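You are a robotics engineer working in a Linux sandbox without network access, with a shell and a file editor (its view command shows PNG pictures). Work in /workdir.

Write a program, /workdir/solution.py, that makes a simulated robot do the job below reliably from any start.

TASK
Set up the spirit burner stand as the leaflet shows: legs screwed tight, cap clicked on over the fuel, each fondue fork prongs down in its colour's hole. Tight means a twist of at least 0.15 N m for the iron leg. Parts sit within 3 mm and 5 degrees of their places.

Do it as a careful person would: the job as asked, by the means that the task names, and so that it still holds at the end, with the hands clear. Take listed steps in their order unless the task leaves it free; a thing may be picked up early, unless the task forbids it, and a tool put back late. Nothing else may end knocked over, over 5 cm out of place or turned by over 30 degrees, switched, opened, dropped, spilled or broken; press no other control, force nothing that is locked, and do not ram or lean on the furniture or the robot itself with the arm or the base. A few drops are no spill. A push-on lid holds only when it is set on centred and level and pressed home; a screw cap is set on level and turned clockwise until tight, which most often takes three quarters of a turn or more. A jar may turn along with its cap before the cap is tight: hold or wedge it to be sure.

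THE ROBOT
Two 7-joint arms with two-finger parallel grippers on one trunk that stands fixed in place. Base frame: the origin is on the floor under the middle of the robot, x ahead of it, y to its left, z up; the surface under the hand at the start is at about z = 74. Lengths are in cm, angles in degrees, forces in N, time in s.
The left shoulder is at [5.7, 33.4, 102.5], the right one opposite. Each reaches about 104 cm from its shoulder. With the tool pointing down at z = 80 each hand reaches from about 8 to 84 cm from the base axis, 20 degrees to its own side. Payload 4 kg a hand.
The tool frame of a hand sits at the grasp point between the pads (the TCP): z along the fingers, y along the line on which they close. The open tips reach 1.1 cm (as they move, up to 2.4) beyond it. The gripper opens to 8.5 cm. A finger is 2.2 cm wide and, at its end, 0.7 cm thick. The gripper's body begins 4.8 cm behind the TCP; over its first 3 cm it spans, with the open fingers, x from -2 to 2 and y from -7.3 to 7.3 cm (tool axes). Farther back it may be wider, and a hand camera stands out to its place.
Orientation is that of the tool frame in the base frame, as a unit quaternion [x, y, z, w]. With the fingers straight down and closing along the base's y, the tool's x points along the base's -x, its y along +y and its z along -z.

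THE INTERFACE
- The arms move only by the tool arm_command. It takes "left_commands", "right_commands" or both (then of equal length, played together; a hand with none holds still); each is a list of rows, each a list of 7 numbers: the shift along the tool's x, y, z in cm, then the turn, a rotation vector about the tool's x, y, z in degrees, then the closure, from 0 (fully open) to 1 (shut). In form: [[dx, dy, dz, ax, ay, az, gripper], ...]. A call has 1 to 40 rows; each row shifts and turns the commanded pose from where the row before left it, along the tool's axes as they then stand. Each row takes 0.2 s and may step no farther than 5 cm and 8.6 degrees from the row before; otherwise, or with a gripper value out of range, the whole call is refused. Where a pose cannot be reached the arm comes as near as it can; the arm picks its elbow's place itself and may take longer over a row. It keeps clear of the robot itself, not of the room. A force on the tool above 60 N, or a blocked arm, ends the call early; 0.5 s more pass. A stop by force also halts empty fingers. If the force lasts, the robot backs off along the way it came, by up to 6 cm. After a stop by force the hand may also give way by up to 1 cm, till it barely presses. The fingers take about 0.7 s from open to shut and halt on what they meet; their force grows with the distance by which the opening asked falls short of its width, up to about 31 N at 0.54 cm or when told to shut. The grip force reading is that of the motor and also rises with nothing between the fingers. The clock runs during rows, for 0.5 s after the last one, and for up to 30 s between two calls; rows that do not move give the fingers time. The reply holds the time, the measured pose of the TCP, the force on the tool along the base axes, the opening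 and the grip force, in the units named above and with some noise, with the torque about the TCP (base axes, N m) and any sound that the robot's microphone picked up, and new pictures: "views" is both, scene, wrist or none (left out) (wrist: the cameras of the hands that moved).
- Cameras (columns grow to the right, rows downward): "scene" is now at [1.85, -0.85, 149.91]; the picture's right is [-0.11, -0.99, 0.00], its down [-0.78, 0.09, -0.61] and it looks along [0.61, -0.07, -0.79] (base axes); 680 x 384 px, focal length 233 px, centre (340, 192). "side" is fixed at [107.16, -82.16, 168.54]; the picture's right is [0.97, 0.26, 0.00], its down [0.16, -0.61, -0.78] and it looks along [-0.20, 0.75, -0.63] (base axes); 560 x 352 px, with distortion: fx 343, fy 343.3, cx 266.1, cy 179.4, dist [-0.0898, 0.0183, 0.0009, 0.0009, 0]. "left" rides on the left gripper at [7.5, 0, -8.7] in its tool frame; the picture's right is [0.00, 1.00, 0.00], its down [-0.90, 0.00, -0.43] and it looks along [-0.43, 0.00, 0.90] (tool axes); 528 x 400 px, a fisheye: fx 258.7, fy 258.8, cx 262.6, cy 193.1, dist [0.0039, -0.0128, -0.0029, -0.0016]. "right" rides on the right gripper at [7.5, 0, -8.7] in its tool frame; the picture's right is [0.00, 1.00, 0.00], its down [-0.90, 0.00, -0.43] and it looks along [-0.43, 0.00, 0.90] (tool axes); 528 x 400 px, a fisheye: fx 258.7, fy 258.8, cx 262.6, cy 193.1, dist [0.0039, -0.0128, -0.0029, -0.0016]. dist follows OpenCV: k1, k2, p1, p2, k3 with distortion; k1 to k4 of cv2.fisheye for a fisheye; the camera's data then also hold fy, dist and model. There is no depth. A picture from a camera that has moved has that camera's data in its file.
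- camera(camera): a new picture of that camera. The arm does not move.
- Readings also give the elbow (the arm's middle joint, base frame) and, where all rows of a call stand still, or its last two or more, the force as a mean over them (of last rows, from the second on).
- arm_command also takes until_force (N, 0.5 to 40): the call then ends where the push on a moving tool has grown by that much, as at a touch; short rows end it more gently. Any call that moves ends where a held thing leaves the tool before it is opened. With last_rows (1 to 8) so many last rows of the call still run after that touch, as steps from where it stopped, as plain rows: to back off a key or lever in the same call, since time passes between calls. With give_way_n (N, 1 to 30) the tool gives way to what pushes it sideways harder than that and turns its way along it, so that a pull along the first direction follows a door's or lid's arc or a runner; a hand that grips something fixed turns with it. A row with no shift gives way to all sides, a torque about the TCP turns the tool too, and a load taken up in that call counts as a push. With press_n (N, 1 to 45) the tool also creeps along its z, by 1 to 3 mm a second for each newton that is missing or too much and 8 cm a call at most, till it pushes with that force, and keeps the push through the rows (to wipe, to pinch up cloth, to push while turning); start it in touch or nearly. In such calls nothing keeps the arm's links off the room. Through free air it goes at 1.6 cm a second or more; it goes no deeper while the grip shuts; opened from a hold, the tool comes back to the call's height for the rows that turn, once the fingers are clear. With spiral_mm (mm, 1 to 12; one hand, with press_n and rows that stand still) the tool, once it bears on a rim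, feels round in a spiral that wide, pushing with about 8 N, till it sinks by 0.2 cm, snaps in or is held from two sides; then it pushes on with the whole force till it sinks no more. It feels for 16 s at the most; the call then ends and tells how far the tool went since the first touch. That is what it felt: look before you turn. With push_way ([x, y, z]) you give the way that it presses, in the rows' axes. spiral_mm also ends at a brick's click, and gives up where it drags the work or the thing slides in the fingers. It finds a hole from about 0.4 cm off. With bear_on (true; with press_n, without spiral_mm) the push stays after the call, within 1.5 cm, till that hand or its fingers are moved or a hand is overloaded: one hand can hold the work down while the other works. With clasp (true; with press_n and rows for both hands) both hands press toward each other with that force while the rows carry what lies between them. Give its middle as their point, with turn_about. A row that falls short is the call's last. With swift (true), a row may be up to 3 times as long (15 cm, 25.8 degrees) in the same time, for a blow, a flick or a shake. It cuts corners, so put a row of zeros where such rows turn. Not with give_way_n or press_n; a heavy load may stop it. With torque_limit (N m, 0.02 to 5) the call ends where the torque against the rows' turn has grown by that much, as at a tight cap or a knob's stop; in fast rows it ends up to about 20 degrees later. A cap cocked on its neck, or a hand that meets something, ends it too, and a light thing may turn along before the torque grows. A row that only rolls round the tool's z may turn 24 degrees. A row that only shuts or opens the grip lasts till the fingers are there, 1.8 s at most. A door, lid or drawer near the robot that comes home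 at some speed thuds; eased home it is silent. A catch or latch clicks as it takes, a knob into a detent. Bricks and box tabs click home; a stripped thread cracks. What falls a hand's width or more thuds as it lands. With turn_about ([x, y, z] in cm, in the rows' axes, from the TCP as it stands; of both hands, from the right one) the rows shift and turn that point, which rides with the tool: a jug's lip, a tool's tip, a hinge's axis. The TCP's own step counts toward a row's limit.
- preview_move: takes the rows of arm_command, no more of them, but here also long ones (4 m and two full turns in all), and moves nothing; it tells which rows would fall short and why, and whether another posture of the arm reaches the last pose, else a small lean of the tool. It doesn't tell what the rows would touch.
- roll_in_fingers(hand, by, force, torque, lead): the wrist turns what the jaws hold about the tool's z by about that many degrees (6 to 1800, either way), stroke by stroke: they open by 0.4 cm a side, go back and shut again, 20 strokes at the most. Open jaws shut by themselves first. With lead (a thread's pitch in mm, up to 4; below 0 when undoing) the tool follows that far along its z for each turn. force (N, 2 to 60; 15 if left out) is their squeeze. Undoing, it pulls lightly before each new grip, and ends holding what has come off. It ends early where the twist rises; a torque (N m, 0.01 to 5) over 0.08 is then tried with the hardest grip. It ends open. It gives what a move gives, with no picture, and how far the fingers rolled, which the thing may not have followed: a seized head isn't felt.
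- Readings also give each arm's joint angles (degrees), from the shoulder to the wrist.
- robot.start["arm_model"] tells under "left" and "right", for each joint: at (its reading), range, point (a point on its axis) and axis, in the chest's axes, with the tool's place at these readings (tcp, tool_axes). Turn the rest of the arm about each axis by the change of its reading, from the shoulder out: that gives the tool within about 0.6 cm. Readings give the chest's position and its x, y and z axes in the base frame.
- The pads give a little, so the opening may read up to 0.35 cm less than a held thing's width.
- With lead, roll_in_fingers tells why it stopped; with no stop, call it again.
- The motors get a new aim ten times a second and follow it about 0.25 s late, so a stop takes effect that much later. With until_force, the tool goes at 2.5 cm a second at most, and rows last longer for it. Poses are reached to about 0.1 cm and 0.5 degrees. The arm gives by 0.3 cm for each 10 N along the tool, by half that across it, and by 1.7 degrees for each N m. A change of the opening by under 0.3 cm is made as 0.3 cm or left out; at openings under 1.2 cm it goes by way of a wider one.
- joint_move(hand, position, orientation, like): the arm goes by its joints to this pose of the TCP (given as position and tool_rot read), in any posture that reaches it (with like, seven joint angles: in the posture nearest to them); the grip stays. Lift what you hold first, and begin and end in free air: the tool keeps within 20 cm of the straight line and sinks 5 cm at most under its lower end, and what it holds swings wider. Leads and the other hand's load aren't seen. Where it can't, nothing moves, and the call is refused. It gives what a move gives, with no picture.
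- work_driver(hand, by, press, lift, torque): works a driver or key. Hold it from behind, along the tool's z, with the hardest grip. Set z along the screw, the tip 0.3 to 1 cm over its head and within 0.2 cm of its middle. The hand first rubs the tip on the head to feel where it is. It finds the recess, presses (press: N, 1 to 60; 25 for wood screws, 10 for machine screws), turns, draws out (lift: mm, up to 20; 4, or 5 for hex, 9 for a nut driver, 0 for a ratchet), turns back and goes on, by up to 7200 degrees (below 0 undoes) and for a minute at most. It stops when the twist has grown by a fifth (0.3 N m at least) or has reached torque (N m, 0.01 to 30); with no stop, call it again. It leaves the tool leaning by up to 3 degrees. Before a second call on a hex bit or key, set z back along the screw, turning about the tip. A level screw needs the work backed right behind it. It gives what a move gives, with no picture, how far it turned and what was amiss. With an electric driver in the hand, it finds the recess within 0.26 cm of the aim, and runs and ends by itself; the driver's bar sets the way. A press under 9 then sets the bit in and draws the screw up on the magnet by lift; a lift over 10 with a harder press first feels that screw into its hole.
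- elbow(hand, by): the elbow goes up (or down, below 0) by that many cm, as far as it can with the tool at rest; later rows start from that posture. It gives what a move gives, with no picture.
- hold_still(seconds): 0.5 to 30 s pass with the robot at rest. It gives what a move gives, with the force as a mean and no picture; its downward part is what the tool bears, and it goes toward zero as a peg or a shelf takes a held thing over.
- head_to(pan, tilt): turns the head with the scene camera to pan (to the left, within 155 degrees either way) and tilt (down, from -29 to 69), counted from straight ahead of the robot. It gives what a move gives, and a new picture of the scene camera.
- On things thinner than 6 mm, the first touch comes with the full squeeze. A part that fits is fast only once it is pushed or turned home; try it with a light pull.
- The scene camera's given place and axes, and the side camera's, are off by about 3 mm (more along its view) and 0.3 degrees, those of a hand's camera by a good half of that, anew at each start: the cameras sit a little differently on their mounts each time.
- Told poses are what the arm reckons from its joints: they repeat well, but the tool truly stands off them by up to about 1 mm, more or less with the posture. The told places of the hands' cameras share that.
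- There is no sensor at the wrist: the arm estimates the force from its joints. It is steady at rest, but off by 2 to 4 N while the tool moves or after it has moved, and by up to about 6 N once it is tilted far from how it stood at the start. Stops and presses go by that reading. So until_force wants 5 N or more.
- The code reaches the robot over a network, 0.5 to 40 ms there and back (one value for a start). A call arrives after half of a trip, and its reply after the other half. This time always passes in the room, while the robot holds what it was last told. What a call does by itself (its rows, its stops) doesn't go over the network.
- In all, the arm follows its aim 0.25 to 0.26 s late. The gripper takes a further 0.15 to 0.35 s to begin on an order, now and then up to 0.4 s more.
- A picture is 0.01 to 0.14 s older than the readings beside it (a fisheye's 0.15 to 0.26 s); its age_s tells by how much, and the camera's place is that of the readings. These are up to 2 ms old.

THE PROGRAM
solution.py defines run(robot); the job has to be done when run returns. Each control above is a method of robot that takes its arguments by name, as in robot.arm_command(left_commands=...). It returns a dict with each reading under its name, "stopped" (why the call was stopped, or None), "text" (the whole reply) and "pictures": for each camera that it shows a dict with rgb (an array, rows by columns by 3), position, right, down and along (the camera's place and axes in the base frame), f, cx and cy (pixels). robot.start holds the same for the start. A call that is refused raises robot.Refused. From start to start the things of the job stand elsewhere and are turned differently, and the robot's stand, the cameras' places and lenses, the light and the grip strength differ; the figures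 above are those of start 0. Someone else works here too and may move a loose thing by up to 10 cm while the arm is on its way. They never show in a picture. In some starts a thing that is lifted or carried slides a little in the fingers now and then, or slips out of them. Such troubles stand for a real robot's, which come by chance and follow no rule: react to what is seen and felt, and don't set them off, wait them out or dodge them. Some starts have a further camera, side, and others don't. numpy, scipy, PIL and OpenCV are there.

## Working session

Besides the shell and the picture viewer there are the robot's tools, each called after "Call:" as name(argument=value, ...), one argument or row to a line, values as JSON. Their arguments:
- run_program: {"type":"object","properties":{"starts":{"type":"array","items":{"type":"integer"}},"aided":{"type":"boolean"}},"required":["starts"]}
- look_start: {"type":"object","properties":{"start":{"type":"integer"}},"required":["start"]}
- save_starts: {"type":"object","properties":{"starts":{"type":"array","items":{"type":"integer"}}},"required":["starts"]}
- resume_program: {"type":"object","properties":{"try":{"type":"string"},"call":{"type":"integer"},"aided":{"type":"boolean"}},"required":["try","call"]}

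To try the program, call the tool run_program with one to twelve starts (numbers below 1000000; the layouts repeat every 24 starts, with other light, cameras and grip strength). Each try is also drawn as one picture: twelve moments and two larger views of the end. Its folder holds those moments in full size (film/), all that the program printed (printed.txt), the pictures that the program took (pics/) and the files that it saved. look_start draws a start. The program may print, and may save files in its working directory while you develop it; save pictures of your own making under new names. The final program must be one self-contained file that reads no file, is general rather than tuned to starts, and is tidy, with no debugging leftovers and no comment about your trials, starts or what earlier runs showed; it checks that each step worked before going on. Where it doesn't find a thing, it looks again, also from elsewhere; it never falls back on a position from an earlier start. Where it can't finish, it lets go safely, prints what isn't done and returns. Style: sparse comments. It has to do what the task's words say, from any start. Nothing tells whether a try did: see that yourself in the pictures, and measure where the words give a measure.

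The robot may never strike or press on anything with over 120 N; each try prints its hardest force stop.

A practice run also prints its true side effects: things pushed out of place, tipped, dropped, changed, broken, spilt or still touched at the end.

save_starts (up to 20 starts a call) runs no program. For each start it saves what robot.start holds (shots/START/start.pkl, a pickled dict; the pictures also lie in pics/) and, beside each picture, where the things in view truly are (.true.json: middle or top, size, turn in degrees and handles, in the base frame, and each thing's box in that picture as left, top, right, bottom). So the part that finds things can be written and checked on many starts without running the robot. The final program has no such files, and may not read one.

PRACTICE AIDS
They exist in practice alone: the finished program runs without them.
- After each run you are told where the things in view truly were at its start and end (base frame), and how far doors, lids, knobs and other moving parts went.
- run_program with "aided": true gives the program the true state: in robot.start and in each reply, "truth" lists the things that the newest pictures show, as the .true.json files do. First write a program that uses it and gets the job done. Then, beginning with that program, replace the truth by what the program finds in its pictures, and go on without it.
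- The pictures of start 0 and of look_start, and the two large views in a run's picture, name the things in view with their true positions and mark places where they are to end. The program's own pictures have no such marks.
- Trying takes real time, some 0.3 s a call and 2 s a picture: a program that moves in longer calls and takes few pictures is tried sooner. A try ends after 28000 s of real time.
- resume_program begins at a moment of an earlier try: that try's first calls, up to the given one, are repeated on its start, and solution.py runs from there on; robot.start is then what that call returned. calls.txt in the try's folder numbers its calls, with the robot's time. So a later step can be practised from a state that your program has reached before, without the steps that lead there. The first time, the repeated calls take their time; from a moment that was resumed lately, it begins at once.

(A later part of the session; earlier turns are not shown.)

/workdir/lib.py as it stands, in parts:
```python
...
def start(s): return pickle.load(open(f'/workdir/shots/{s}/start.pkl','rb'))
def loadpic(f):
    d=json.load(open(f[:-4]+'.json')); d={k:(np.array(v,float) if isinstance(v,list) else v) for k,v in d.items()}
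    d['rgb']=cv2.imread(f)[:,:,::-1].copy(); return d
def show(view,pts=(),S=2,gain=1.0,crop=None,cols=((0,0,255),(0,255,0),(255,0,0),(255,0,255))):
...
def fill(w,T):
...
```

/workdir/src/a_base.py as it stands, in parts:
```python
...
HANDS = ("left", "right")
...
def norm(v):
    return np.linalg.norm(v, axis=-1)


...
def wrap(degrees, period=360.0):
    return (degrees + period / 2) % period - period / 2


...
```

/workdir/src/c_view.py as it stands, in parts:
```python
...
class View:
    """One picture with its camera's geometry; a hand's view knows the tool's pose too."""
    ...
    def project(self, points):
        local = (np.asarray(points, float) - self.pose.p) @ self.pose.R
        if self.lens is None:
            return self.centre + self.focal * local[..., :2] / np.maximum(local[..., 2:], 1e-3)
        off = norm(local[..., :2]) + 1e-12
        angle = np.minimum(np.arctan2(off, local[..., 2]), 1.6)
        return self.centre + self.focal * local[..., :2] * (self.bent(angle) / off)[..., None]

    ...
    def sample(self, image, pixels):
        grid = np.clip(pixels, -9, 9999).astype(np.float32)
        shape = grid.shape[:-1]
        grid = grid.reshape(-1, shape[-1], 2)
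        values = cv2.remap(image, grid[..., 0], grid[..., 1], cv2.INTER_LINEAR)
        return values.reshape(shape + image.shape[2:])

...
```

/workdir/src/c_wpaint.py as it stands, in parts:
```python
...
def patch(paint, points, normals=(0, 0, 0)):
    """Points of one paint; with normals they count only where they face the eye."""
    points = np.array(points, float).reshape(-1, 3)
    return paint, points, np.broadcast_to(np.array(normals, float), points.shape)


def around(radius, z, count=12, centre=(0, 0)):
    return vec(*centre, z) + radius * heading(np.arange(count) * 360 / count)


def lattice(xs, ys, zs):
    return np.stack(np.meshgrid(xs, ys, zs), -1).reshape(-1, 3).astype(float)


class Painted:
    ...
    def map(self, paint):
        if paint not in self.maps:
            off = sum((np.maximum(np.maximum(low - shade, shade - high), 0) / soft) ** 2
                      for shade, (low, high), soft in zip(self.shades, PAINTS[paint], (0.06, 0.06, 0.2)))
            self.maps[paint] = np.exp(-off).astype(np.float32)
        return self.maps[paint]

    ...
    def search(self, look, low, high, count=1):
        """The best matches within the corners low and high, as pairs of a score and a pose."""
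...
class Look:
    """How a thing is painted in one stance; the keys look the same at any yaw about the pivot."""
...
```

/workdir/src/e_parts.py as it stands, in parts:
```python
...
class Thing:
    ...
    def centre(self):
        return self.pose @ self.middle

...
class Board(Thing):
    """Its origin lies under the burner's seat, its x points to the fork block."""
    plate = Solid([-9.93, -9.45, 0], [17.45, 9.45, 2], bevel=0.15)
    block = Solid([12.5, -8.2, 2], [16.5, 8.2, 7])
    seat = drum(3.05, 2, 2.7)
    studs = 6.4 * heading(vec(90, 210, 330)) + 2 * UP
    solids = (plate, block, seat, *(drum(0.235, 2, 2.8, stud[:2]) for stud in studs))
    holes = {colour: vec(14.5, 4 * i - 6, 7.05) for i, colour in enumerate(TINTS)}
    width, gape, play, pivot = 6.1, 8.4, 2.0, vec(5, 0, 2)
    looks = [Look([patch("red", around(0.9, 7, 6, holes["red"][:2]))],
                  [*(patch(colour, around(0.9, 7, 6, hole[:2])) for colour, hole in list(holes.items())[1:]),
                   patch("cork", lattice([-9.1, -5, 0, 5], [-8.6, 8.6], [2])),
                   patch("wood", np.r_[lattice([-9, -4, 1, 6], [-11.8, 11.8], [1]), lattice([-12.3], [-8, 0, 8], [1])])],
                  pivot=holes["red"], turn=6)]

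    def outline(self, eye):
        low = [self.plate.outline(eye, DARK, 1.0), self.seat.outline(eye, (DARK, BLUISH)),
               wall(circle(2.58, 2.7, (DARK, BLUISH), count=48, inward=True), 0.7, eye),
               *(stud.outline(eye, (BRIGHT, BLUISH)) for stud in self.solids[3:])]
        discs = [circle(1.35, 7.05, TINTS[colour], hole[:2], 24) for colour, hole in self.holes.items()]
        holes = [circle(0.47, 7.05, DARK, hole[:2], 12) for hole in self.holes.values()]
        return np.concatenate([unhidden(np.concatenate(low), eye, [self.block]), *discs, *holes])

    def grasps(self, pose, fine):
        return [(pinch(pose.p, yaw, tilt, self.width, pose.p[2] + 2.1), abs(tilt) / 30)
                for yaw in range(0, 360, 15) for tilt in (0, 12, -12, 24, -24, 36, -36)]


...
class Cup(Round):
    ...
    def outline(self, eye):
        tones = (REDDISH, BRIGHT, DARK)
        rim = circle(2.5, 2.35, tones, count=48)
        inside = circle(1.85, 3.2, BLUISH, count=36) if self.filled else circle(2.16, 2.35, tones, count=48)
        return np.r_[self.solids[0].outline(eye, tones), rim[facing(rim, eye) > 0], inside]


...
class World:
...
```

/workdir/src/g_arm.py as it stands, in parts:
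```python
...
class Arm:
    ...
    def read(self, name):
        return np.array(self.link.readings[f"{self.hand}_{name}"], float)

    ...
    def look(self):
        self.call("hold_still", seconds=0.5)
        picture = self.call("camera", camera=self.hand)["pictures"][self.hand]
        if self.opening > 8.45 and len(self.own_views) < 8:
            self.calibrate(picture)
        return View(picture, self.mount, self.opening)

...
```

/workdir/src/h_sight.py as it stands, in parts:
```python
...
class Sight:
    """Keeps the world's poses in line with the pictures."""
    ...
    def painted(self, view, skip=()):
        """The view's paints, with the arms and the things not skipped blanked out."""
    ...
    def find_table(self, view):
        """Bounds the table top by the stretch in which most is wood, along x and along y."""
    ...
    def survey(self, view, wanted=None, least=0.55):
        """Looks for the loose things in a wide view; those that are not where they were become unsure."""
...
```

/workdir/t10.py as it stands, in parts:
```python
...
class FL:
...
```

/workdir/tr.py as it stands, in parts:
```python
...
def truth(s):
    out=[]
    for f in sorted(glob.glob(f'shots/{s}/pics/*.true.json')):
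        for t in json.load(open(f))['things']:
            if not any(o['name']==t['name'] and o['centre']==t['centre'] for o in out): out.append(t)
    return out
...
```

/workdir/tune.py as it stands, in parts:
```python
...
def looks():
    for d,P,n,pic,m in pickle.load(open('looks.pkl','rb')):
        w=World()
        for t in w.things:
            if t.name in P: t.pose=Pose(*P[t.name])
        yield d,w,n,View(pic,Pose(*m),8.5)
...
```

View /workdir/v/a.png

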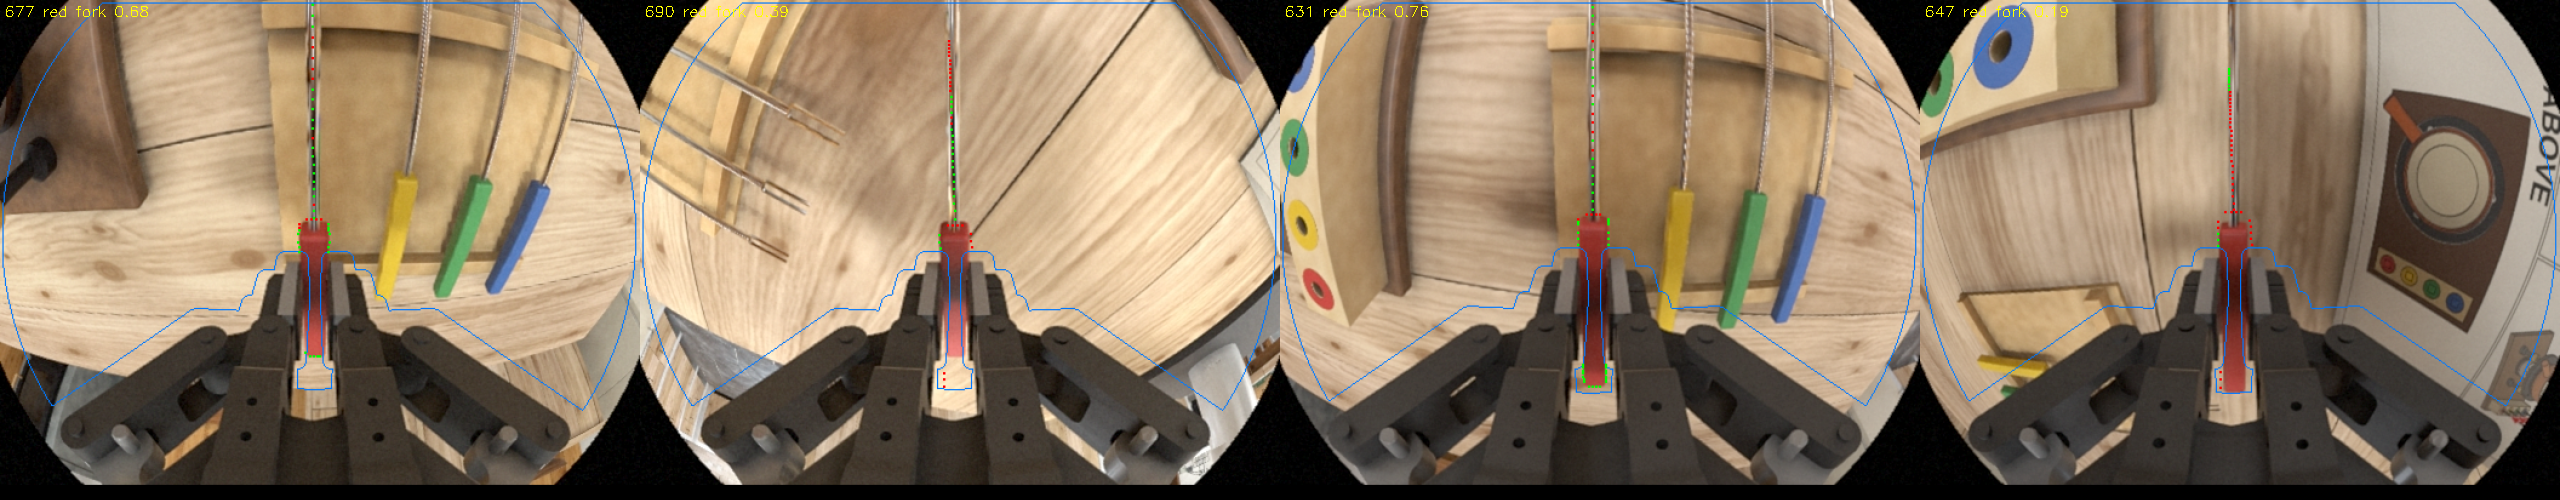

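```bash
cd /workdir && grep -h -A2 "LOWERED leg" runs/02[04]_*/log.txt | grep -B1 -A1 "roll\|spiral" | grep -v "locate\|^--" | sed 's/the commanded pose is now the measured one//; s/stopped in row 8//' | cut -c1-330 | head -60
```

```text
[344s c245]   stopped arm_command  (right hand): it sank and bears again, or is held from two sides; 
[344s c245]   spiral ['the right tool went since the first touch: [0.1, 0.22, -0.41]', ' (right hand): it sank and bears again, or is held from two sides; ']
[563s c320]   LOWERED leg 2 0.40 off [-0.05  0.19] F [ 1.   0.7 -1.2]
[625s c321]   roll [66.64, -11.69, 83.53] ['fingers rolled: 840.0', 'strokes: 6']
[692s c322]   stopped roll_in_fingers the twist at the wrist rose to the torque asked for
[831s c424]   LOWERED leg 3 0.44 off [-0.    0.03] F [-0.1 -2.6  0. ]
[897s c425]   roll [66.58, -0.67, 83.45] ['fingers rolled: 1010.0', 'strokes: 6']
[950s c426]   stopped roll_in_fingers the twist at the wrist rose to the torque asked for
[441s c302]   LOWERED leg 1 0.46 off [ 0.05 -0.01] F [-0.2  1.7  1. ]
[502s c303]   roll [51.54, 8.57, 83.7] ['fingers rolled: 790.0', 'strokes: 5']
[570s c304]   stopped roll_in_fingers the twist at the wrist rose to the torque asked for
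[665s c377]   LOWERED leg 2 0.50 off [-0.   -0.01] F [-1.   0.6  0.1]
[727s c378]   roll [47.42, -1.81, 83.63] ['fingers rolled: 780.0', 'strokes: 5']
[795s c379]   stopped roll_in_fingers the twist at the wrist rose to the torque asked for
[894s c447]   LOWERED leg 3 0.53 off [0.   0.04] F [-0.5  0.9  1.6]
[959s c448]   roll [58.46, -0.26, 83.67] ['fingers rolled: 960.0', 'strokes: 6']
[1013s c449]   stopped roll_in_fingers the twist at the wrist rose to the torque asked for
[385s c287]   LOWERED leg 1 0.66 off [-0.06 -0.03] F [-0.3 -1.5 -2.8]
[397s c288]   spiral ['the left tool went since the first touch: [-0.8, 0.24, -0.09]']
[460s c289]   roll [53.08, -0.87, 83.57] ['fingers rolled: 830.0', 'strokes: 6']
[616s c363]   LOWERED leg 2 0.54 off [-0.03  0.04] F [-0.3 -2.2  0.2]
[677s c364]   roll [63.13, -5.34, 83.57] ['fingers rolled: 780.0', 'strokes: 5']
[745s c365]   stopped roll_in_fingers the twist at the wrist rose to the torque asked for
[886s c472]   LOWERED leg 3 0.54 off [-0.02 -0.06] F [-0.6 -0.3  0.4]
[949s c473]   roll [61.93, 5.74, 83.55] ['fingers rolled: 850.0', 'strokes: 6']
[1013s c474]   stopped roll_in_fingers the twist at the wrist rose to the torque asked for
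[544s c389]   stopped arm_command  (right hand): it sank and bears again, or is held from two sides; 
[544s c389]   spiral ['the right tool went since the first touch: [-0.09, -0.21, -0.46]', ' (right hand): it sank and bears again, or is held from two sides; ']
[792s c496]   LOWERED leg 2 0.49 off [-0.03 -0.03] F [0.4 1.  2.3]
[857s c497]   roll [55.68, 0.55, 83.53] ['fingers rolled: 930.0', 'strokes: 6']
[910s c498]   stopped roll_in_fingers the twist at the wrist rose to the torque asked for
[1005s c570]   LOWERED leg 3 0.49 off [ 0.01 -0.02] F [0.4 0.3 1.5]
[1066s c571]   roll [59.35, -9.83, 83.52] ['fingers rolled: 770.0', 'strokes: 5']
[1134s c572]   stopped roll_in_fingers the twist at the wrist rose to the torque asked for
[475s c355]   LOWERED leg 1 0.48 off [-0.   -0.01] F [-2.9 -2.  -2.4]
[542s c356]   roll [61.67, -3.52, 83.52] ['fingers rolled: 1010.0', 'strokes: 6']
[594s c357]   stopped roll_in_fingers the twist at the wrist rose to the torque asked for
[706s c437]   LOWERED leg 2 0.49 off [0.01 0.09] F [0.9 2.  1.5]
[768s c438]   roll [68.44, 5.25, 83.62] ['fingers rolled: 760.0', 'strokes: 5']
[835s c439]   stopped roll_in_fingers the twist at the wrist rose to the torque asked for
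[974s c551]   LOWERED leg 3 0.37 off [ 0.03 -0.05] F [-1.  -3.   0.5]
[1041s c552]   roll [57.37, 6.75, 83.47] ['fingers rolled: 1030.0', 'strokes: 6']
[1093s c553]   stopped roll_in_fingers the twist at the wrist rose to the torque asked for
[376s c270]   LOWERED leg 1 0.61 off [-0.09 -0.03] F [-0.6  0.7 -0.4]
[438s c271]   roll [51.67, 8.78, 83.66] ['fingers rolled: 790.0', 'strokes: 5']
[505s c272]   stopped roll_in_fingers the twist at the wrist rose to the torque asked for
[607s c349]   LOWERED leg 2 0.47 off [0.04 0.03] F [0.7 1.1 1.2]
[674s c350]   roll [47.53, -1.44, 83.48] ['fingers rolled: 1010.0', 'strokes: 6']
[727s c351]   stopped roll_in_fingers the twist at the wrist rose to the torque asked for
[832s c432]   LOWERED leg 3 0.58 off [-0.09 -0.03] F [-0.3  0.2  0.4]
[893s c433]   roll [58.41, 0.02, 83.58] ['fingers rolled: 760.0', 'strokes: 5']
[961s c434]   stopped roll_in_fingers the twist at the wrist rose to the torque asked for
[484s c369]   LOWERED leg 1 0.46 off [-0.01  0.06] F [-1.2  0.2 -0.7]
[545s c370]   roll [66.98, -0.71, 83.55] ['fingers rolled: 780.0', 'strokes: 5']
[612s c371]   stopped roll_in_fingers the twist at the wrist rose to the torque asked for
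[805s c499]   stopped arm_command  (right hand): it sank and bears again, or is held from two sides; 
[805s c499]   spiral ['the right tool went since the first touch: [-0.26, -0.13, -0.43]', ' (right hand): it sank and bears again, or is held from two sides; ']
[1065s c614]   LOWERED leg 3 0.44 off [-0.01  0.02] F [-0.4 -0.1  1.1]
[1128s c615]   roll [59.22, -8.78, 83.64] ['fingers rolled: 830.0', 'strokes: 6']
[1194s c616]   stopped roll_in_fingers the twist at the wrist rose to the torque asked for
```

```bash
cd /workdir && grep -v "    fit" runs/024_start7/log.txt | head -30 | cut -c1-420; ls runs/024_start7/pics | head; cat t10.py | head -40; grep -l "survey" t*.py
```

```text
[15s c17] survey unsure: [('board', [63.0, 17.0]), ('burner cup', [53.0, 9.0]), ('fuel tin', [47.0, 13.0]), ('burner cap', [51.0, 22.0]), ('leg 1', [55.0, -22.0]), ('leg 2', [59.0, -10.0]), ('leg 3', [69.0, -32.0]), ('pot ring', [66.0, -47.0]), ('caquelon', [48.0, -50.0]), ('red fork', [80.0, 8.0]), ('yellow fork', [64.0, 16.0])] missing: ['green fork', 'blue fork']
[22s c21]   locate pot ring True 1.00/204 at [ 66.29 -47.94  74.  ] by [-0.   -0.75  0.  ] 7.2deg
[25s c24]   locate caquelon True 0.95/205 at [ 48.18 -50.93  80.  ] by [ 0.21 -0.76  0.  ] 0.4deg
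[30s c28]   locate leg 3 True 0.98/137 at [ 68.33 -32.54  75.25] by [-0.45 -0.8  -0.  ] 5.3deg
[35s c31]   locate leg 1 True 0.89/142 at [ 54.71 -22.53  75.25] by [-0.53 -0.92 -0.  ] 5.3deg
[38s c34]   locate leg 2 True 0.99/137 at [ 58.27 -10.31  75.25] by [-0.6  -0.76  0.  ] 2.1deg
[46s c38]   locate red fork True 1.00/60 at [75.51  7.6  74.55] by [-4.53 -0.34  0.  ] 174.7deg
[53s c41]   locate burner cup True 0.93/137 at [52.95  8.75 76.  ] by [ 0.06 -0.42  0.  ] 0.0deg
[56s c44]   locate fuel tin True 0.85/72 at [46.21 12.56 76.8 ] by [-0.33 -0.82 -0.  ] 0.0deg
[60s c47]   locate board False 0.21/358 at [64.92 12.32 76.  ] by [ 1.47 -4.22 -0.  ] 28.4deg
[65s c50]   locate board False 0.20/366 at [64.22  8.07 76.  ] by [ 0.78 -8.47 -0.  ] 35.1deg
[71s c53]   locate yellow fork True 1.00/48 at [77.13 11.48 74.55] by [13.6  -4.39 -2.  ] 90.8deg
[75s c56]   locate burner cap True 0.98/84 at [50.33 21.68 76.2 ] by [-0.5  -0.66  0.  ] 0.0deg
[90s c62] survey unsure: [('board', [63.0, 16.0])] missing: ['green fork', 'blue fork']
[96s c66]   locate board False 0.21/367 at [65.64 16.04 76.  ] by [ 2.22 -0.22  0.  ] 14.2deg
[100s c69]   locate board False 0.17/373 at [63.75 16.56 76.  ] by [0.33 0.3  0.  ] 5.8deg
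[107s c73] survey unsure: [('board', [83.0, -9.0])] missing: ['green fork', 'blue fork']
[116s c77]   locate board True 0.98/377 at [83.2  -9.36 76.  ] by [-0.22 -0.71  0.  ] 1.0deg
[116s c77] grasp leg 3 right cost 3.8 tilt 0 to [ 49.5  -10.33  75.25]
[122s c81]   locate leg 3 True 0.96/143 at [ 68.31 -32.61  75.25] by [-0.02 -0.06  0.  ] 0.0deg
[125s c84]   locate leg 3 True 0.89/143 at [ 68.27 -32.58  75.25] by [-0.03  0.03  0.  ] 0.0deg
[128s c87]   locate leg 3 True 0.82/122 at [ 68.3  -32.54  75.25] by [0.02 0.03 0.  ] 0.0deg
[133s c92]   grasped 2.55
[146s c105]   LOWERED leg 3 0.02 off [-0.06  0.06] F [-1.6 -2.4  1.9]
[150s c109]   locate leg 3 True 0.92/145 at [52.1  -6.52 75.25] by [ 0.25 -0.26  0.  ] 0.3deg
[150s c109] grasp board right cost 1.8 tilt 12 to [ 69.32 -23.87  74.  ]
[158s c114]   locate board True 0.94/295 at [83.15 -9.41 76.  ] by [-0.05 -0.04  0.  ] 0.0deg
[161s c117]   locate board True 0.90/250 at [83.17 -9.41 76.  ] by [0.02 0.   0.  ] 0.1deg
[164s c120]   locate board True 0.92/188 at [83.14 -9.4  76.  ] by [-0.03  0.01  0.  ] 0.2deg
[169s c125]   grasped 6.2
000_left.json
000_left.png
000_right.json
000_right.png
000_scene.json
000_scene.png
000_side.json
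000_side.png
003_left.json
003_left.png
from lib import *
class FL:
    def __init__(s,st): s.readings=dict(st)
def world(s):
    w=World();fill(w,truth(s))
    for k in (s+24,s+48):
        for t in (w.leaflet,w.rest):
            if t.pose is None and k<64: t.pose=getattr(fill(World(),truth(k)),'leaflet' if t is w.leaflet else 'rest').pose
    if w.rest.pose is None: w.rest.pose=flat(at_height(np.mean([f.pose@(13*UP) for f in w.forks],0),74),bearing(w.forks[0].pose.z))
    L=FL(start(s));A=[Arm(h,L,w) for h in HANDS];A[0].other,A[1].other=A[1],A[0]
    for a in A: L.readings[a.hand+'_joint angles']=a.planner.parked
    w.low,w.high=vec(24,-62),vec(104,62)
    return w,A,Chooser(w,A)
if __name__=='__main__':
  for s in map(int,sys.argv[1:]):
    w,A,C=world(s);B=w.board.pose;out=[];t0=time.time()
    steps=[(w.cup,flat([0,0,2]),9),(w.tin,flat([0,0,2.4]),9),(w.cap,flat([0,0,3.4]),9),*[(l,flat(p),5) for l,p in zip(w.legs,Board.studs)],(w.ring,flat([0,0,10.53]),4),(w.pot,flat([0,0,11.35],230),4),*[(f,flat(Board.holes[f.colour]-4*UP),7) for f in w.forks]]
    for part,home,rise in steps:
        tw=isinstance(part,Leg);G=Goal(part.places(B@home),rise,tw);o=''
        for hop in range(3):
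            ly=tw and part.pose.z[2]<.7
            p=None if ly else C.transfer(part,G,True)
            if p: o+=f'{p.arm.hand[0]}{p.cost:.1f}';break
            p=C.staging(part,part.stood if tw else part.laid,ly,G)
            if not p and ly: p=C.staging(part,part.laid,False)
            if not p: o+='FAIL';break
            o+=p.arm.hand[0].upper()+'>';part.pose=p.goal
        part.pose=B@home;out.append(o)
    print(s,'L' if w.leaflet.pose else '-',B.p[:2].round(),' '.join(out),f'{time.time()-t0:.0f}s',flush=True)
```

```bash
cd /workdir && ls runs/024_start7/pics | grep scene | head -3; python - <<'E'
from t10 import *
import glob
ims=[]
f=sorted(glob.glob('runs/024_start7/pics/*scene.png'))[2];print(f)
v=View(loadpic(f));w=World();S=Sight(w);S.find_table(v);P=S.painted(v);b=w.board
for sc,p in P.search(b.looks[0],w.low+2,w.high-2,4): print(round(sc,2),p.p,p.yaw)
tw=fill(World(),truth(7));look=b.looks[0]
for pose in (tw.board.pose,):
    for pa in look.keys+look.patches: print(pa[0],v.sample(P.map(pa[0]),v.project(pose@pa[1])).round(2), np.array([v.sample(sh,v.project(pose@pa[1])).mean() for sh in P.shades]))
cv2.imwrite('v/a.png',show(v,[],3,crop=((340,150),190))[:800])
E
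```

```text
000_scene.json
000_scene.png
011_scene.json
runs/024_start7/pics/012_scene.png
0.58 [58.332 19.375 74.   ] -23.911585286518648
0.57 [57.072 14.601 74.   ] -4.977441816337035
0.56 [58.468 14.85  74.   ] -4.885927355998333
0.56 [58.468 14.85  74.   ] -4.885927355998333
0.53 [60.127 16.589 74.   ] -11.920722287747877
0.0 [65.231  5.546 74.   ] -167.99957950854758
red [0.28 0.04 0.03 0.   0.   0.  ] [ 0.217 -0.137 -0.226]
yellow [1.   1.   0.63 0.26 0.08 0.22] [-0.03  -0.347  0.024]
green [1.   1.   0.2  0.   0.   0.15] [-0.216 -0.209 -0.112]
blue [0.89 0.83 0.13 0.   0.   0.  ] [-0.129  0.24  -0.048]
cork [1.   1.   0.83 0.99 1.   0.98 0.98 0.98] [ 0.138 -0.086 -0.527]
wood [1. 1. 1. 1. 1. 1. 1. 1. 1. 1. 1.] [ 0.001  0.001 -0.014]
```

View /workdir/v/a.png

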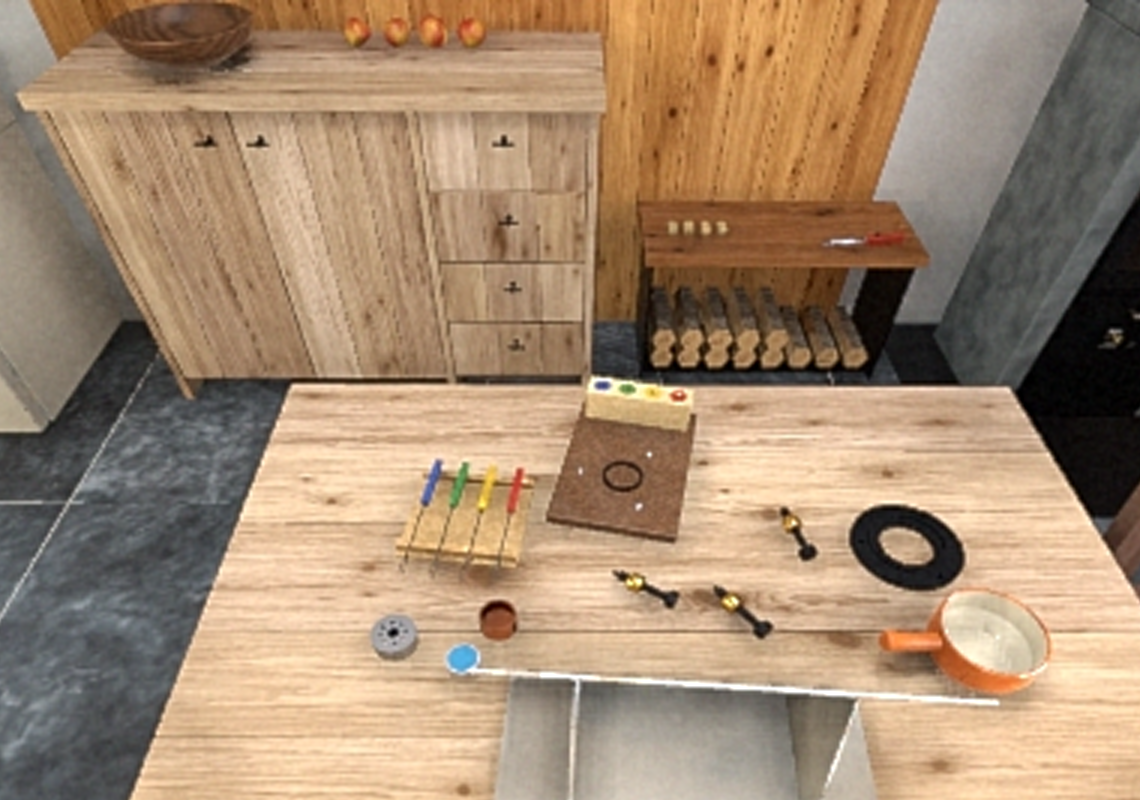

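```bash
cd /workdir && cat > sb.py <<'E'
from t10 import *
def head_views():
    seen={}
    for d in sorted(glob.glob('runs/0*')):
        s=int(d.split('start')[1])
        if int(d[5:8])<12 or not os.path.exists(d+'/calls.txt'): continue
        L=[l.split() for l in open(d+'/calls.txt')]
        hs=[int(l[0]) for l in L[:40] if l and l[-1]=='head_to']
        if len(hs)>1 and s not in seen:
            f=d+f'/pics/{hs[1]+1:03d}_scene.png'
            if os.path.exists(f): seen[s]=f
    return seen
def bench(f,s,quiet=False):
    v=View(loadpic(f));w=World();S=Sight(w);S.find_table(v);S.survey(v)
    if s>63: return v,w,'?'
    tw=fill(World(),truth(s));bad=[]
    for t,u in zip(w.things,tw.things):
        if u.pose is None: continue
        if t.pose is None: bad.append(t.name+' missing');continue
        us=[l for l in tw.legs if l.pose is not None] if isinstance(t,Leg) else [u]
        e=min(norm(t.centre-x.centre) for x in us)
        if e>(2.5 if not isinstance(t,Leg) else 3) or min(abs(t.centre[2]-x.centre[2]) for x in us)>.6: bad.append(f'{t.name} {e:.1f}')
    return v,w,bad
if __name__=='__main__':
    for s,f in sorted(head_views().items()):
        t=time.time();print(s,bench(f,s)[2],f'{time.time()-t:.1f}s',flush=True)
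E
python sb.py
```

```text
2 [] 1.8s
4 [] 1.6s
7 ['board 32.8', 'red fork 4.9', 'yellow fork 10.9', 'green fork missing', 'blue fork missing'] 1.5s
9 ['leaflet 4.1'] 1.7s
12 [] 1.8s
15 [] 1.8s
```

```bash
cd /workdir && head -22 runs/024_start3/calls.txt; ls runs; ls runs/024_start3/pics | head -14
```

```text
1 1.0 s arm_command
2 2.0 s hold_still
3 2.0 s camera
4 2.8 s arm_command
5 3.9 s hold_still
6 3.9 s camera
7 6.2 s joint_move
8 8.5 s joint_move
9 10.7 s joint_move
10 12.6 s joint_move
11 14.5 s joint_move
12 17.8 s joint_move
13 20.9 s joint_move
14 21.9 s head_to
15 22.0 s camera
16 23.0 s hold_still
17 23.1 s camera
18 24.1 s hold_still
19 24.2 s camera
20 25.2 s head_to
21 25.3 s camera
22 29.2 s joint_move
002_start1
004_start10
005_start10
006_start14
006_start15
006_start39
009_start15
010_start15
011_start15
012_start15
013_start15
014_start15
015_start0
015_start1
016_start17
016_start19
016_start28
016_start31
016_start35
016_start44
017_start15
018_start15
019_start15
020_start2
020_start3
020_start4
020_start5
021_start3
022_start4
023_start4
024_start11
024_start12
024_start3
024_start5
024_start6
024_start7
024_start8
024_start9
000_left.json
000_left.png
000_right.json
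000_right.png
000_scene.json
000_scene.png
000_side.json
000_side.png
003_left.json
003_left.png
006_right.json
006_right.png
017_scene.json
017_scene.png
```

```bash
cd /workdir && python - <<'E'
s=open('sb.py').read()
a=s.index("        L=[l.split()");b=s.index("    return seen")
s=s[:a]+"        fs=sorted(glob.glob(d+'/pics/*scene.png'))\n        if len(fs)>2 and s not in seen and int(fs[2][-13:-10])<40: seen[s]=fs[2]\n"+s[b:]
open('sb.py','w').write(s)
p='src/e_parts.py';s=open(p).read()
old=s[s.index('    looks = [Look([patch("red", around(0.9, 7, 6'):s.index('    def outline(self, eye):\n        low = [')]
new='''    discs = [patch(colour, around(0.8, 7, 6, hole[:2])) for colour, hole in holes.items()]
    border = [patch("cork", lattice([-9.1, -5, 0, 5], [-8.6, 8.6], [2])),
              patch("wood", np.r_[lattice([-9, -4, 1, 6], [-11.8, 11.8], [1]), lattice([-12.3], [-8, 0, 8], [1])])]
    looks = [Look([patch("cork", np.r_[around(4.5, 2), around(8.3, 2, 20)])], discs + border, turn=5, step=1.0),
             Look(discs[:1], discs[1:] + 3 * border[:1] + border[1:], pivot=holes["red"], turn=6)]

'''
s=s.replace(old,new)
open(p,'w').write(s)
E
python sb.py; cat > sb2.py <<'E'
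from t10 import *
for s in range(64):
    st=start(s);v=View(st['pictures']['scene']);w=World();L=FL(st);A=[Arm(h,L,w) for h in HANDS];S=Sight(w,A);S.find_table(v);P=S.painted(v);tb=fill(World(),truth(s)).board
    print(s,[[(round(float(sc),2),int(norm(p@tb.middle-tb.centre)+abs(wrap(p.yaw-tb.pose.yaw))/6)) for sc,p in P.search(l,w.low+2,np.minimum(w.high-2,[100,90]),1)[:1]] for l in tb.looks],end='; ')
E
python sb2.py
```

```text
Traceback (most recent call last):
  File "/workdir/sb.py", line 23, in <module>
    t=time.time();print(s,bench(f,s)[2],f'{time.time()-t:.1f}s',flush=True)
                          ~~~~~^^^^^
  File "/workdir/sb.py", line 11, in bench
    v=View(loadpic(f));w=World();S=Sight(w);S.find_table(v);S.survey(v)
                                                            ~~~~~~~~^^^
  File "/workdir/src/h_sight.py", line 82, in survey
    poses = [pose for pose in self.matches(thing, painted, world.low + 2, high, 4, least)
                              ~~~~~~~~~~~~^^^^^^^^^^^^^^^^^^^^^^^^^^^^^^^^^^^^^^^^^^^^^^^
  File "/workdir/src/h_sight.py", line 42, in matches
    found = [match for look in thing.looks for match in painted.search(look, low, high, count)]
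                                                        ~~~~~~~~~~~~~~^^^^^^^^^^^^^^^^^^^^^^^^
  File "/workdir/src/c_wpaint.py", line 80, in search
    score = self.match(patches, stance, spots)
  File "/workdir/src/c_wpaint.py", line 63, in match
    seen = faces & self.view.sees(pixels)
                   ~~~~~~~~~~~~~~^^^^^^^^
  File "/workdir/src/c_view.py", line 69, in sees
    return self.sample(self.free, pixels) > 0
           ~~~~~~~~~~~^^^^^^^^^^^^^^^^^^^
  File "/workdir/src/c_view.py", line 65, in sample
    values = cv2.remap(image, grid[..., 0], grid[..., 1], cv2.INTER_LINEAR)
cv2.error: OpenCV(4.12.0) /io/opencv/modules/imgproc/src/imgwarp.cpp:1713: error: (-215:Assertion failed) dst.cols < SHRT_MAX && dst.rows < SHRT_MAX && src.cols < SHRT_MAX && src.rows < SHRT_MAX in function 'remap'

Traceback (most recent call last):
  File "/workdir/sb2.py", line 4, in <module>
    print(s,[[(round(float(sc),2),int(norm(p@tb.middle-tb.centre)+abs(wrap(p.yaw-tb.pose.yaw))/6)) for sc,p in P.search(l,w.low+2,np.minimum(w.high-2,[100,90]),1)[:1]] for l in tb.looks],end='; ')
                                                                                                               ~~~~~~~~^^^^^^^^^^^^^^^^^^^^^^^^^^^^^^^^^^^^^^^^^^^
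  File "/workdir/src/c_wpaint.py", line 80, in search
    score = self.match(patches, stance, spots)
  File "/workdir/src/c_wpaint.py", line 63, in match
    seen = faces & self.view.sees(pixels)
                   ~~~~~~~~~~~~~~^^^^^^^^
  File "/workdir/src/c_view.py", line 69, in sees
    return self.sample(self.free, pixels) > 0
           ~~~~~~~~~~~^^^^^^^^^^^^^^^^^^^
  File "/workdir/src/c_view.py", line 65, in sample
    values = cv2.remap(image, grid[..., 0], grid[..., 1], cv2.INTER_LINEAR)
cv2.error: OpenCV(4.12.0) /io/opencv/modules/imgproc/src/imgwarp.cpp:1713: error: (-215:Assertion failed) dst.cols < SHRT_MAX && dst.rows < SHRT_MAX && src.cols < SHRT_MAX && src.rows < SHRT_MAX in function 'remap'
```

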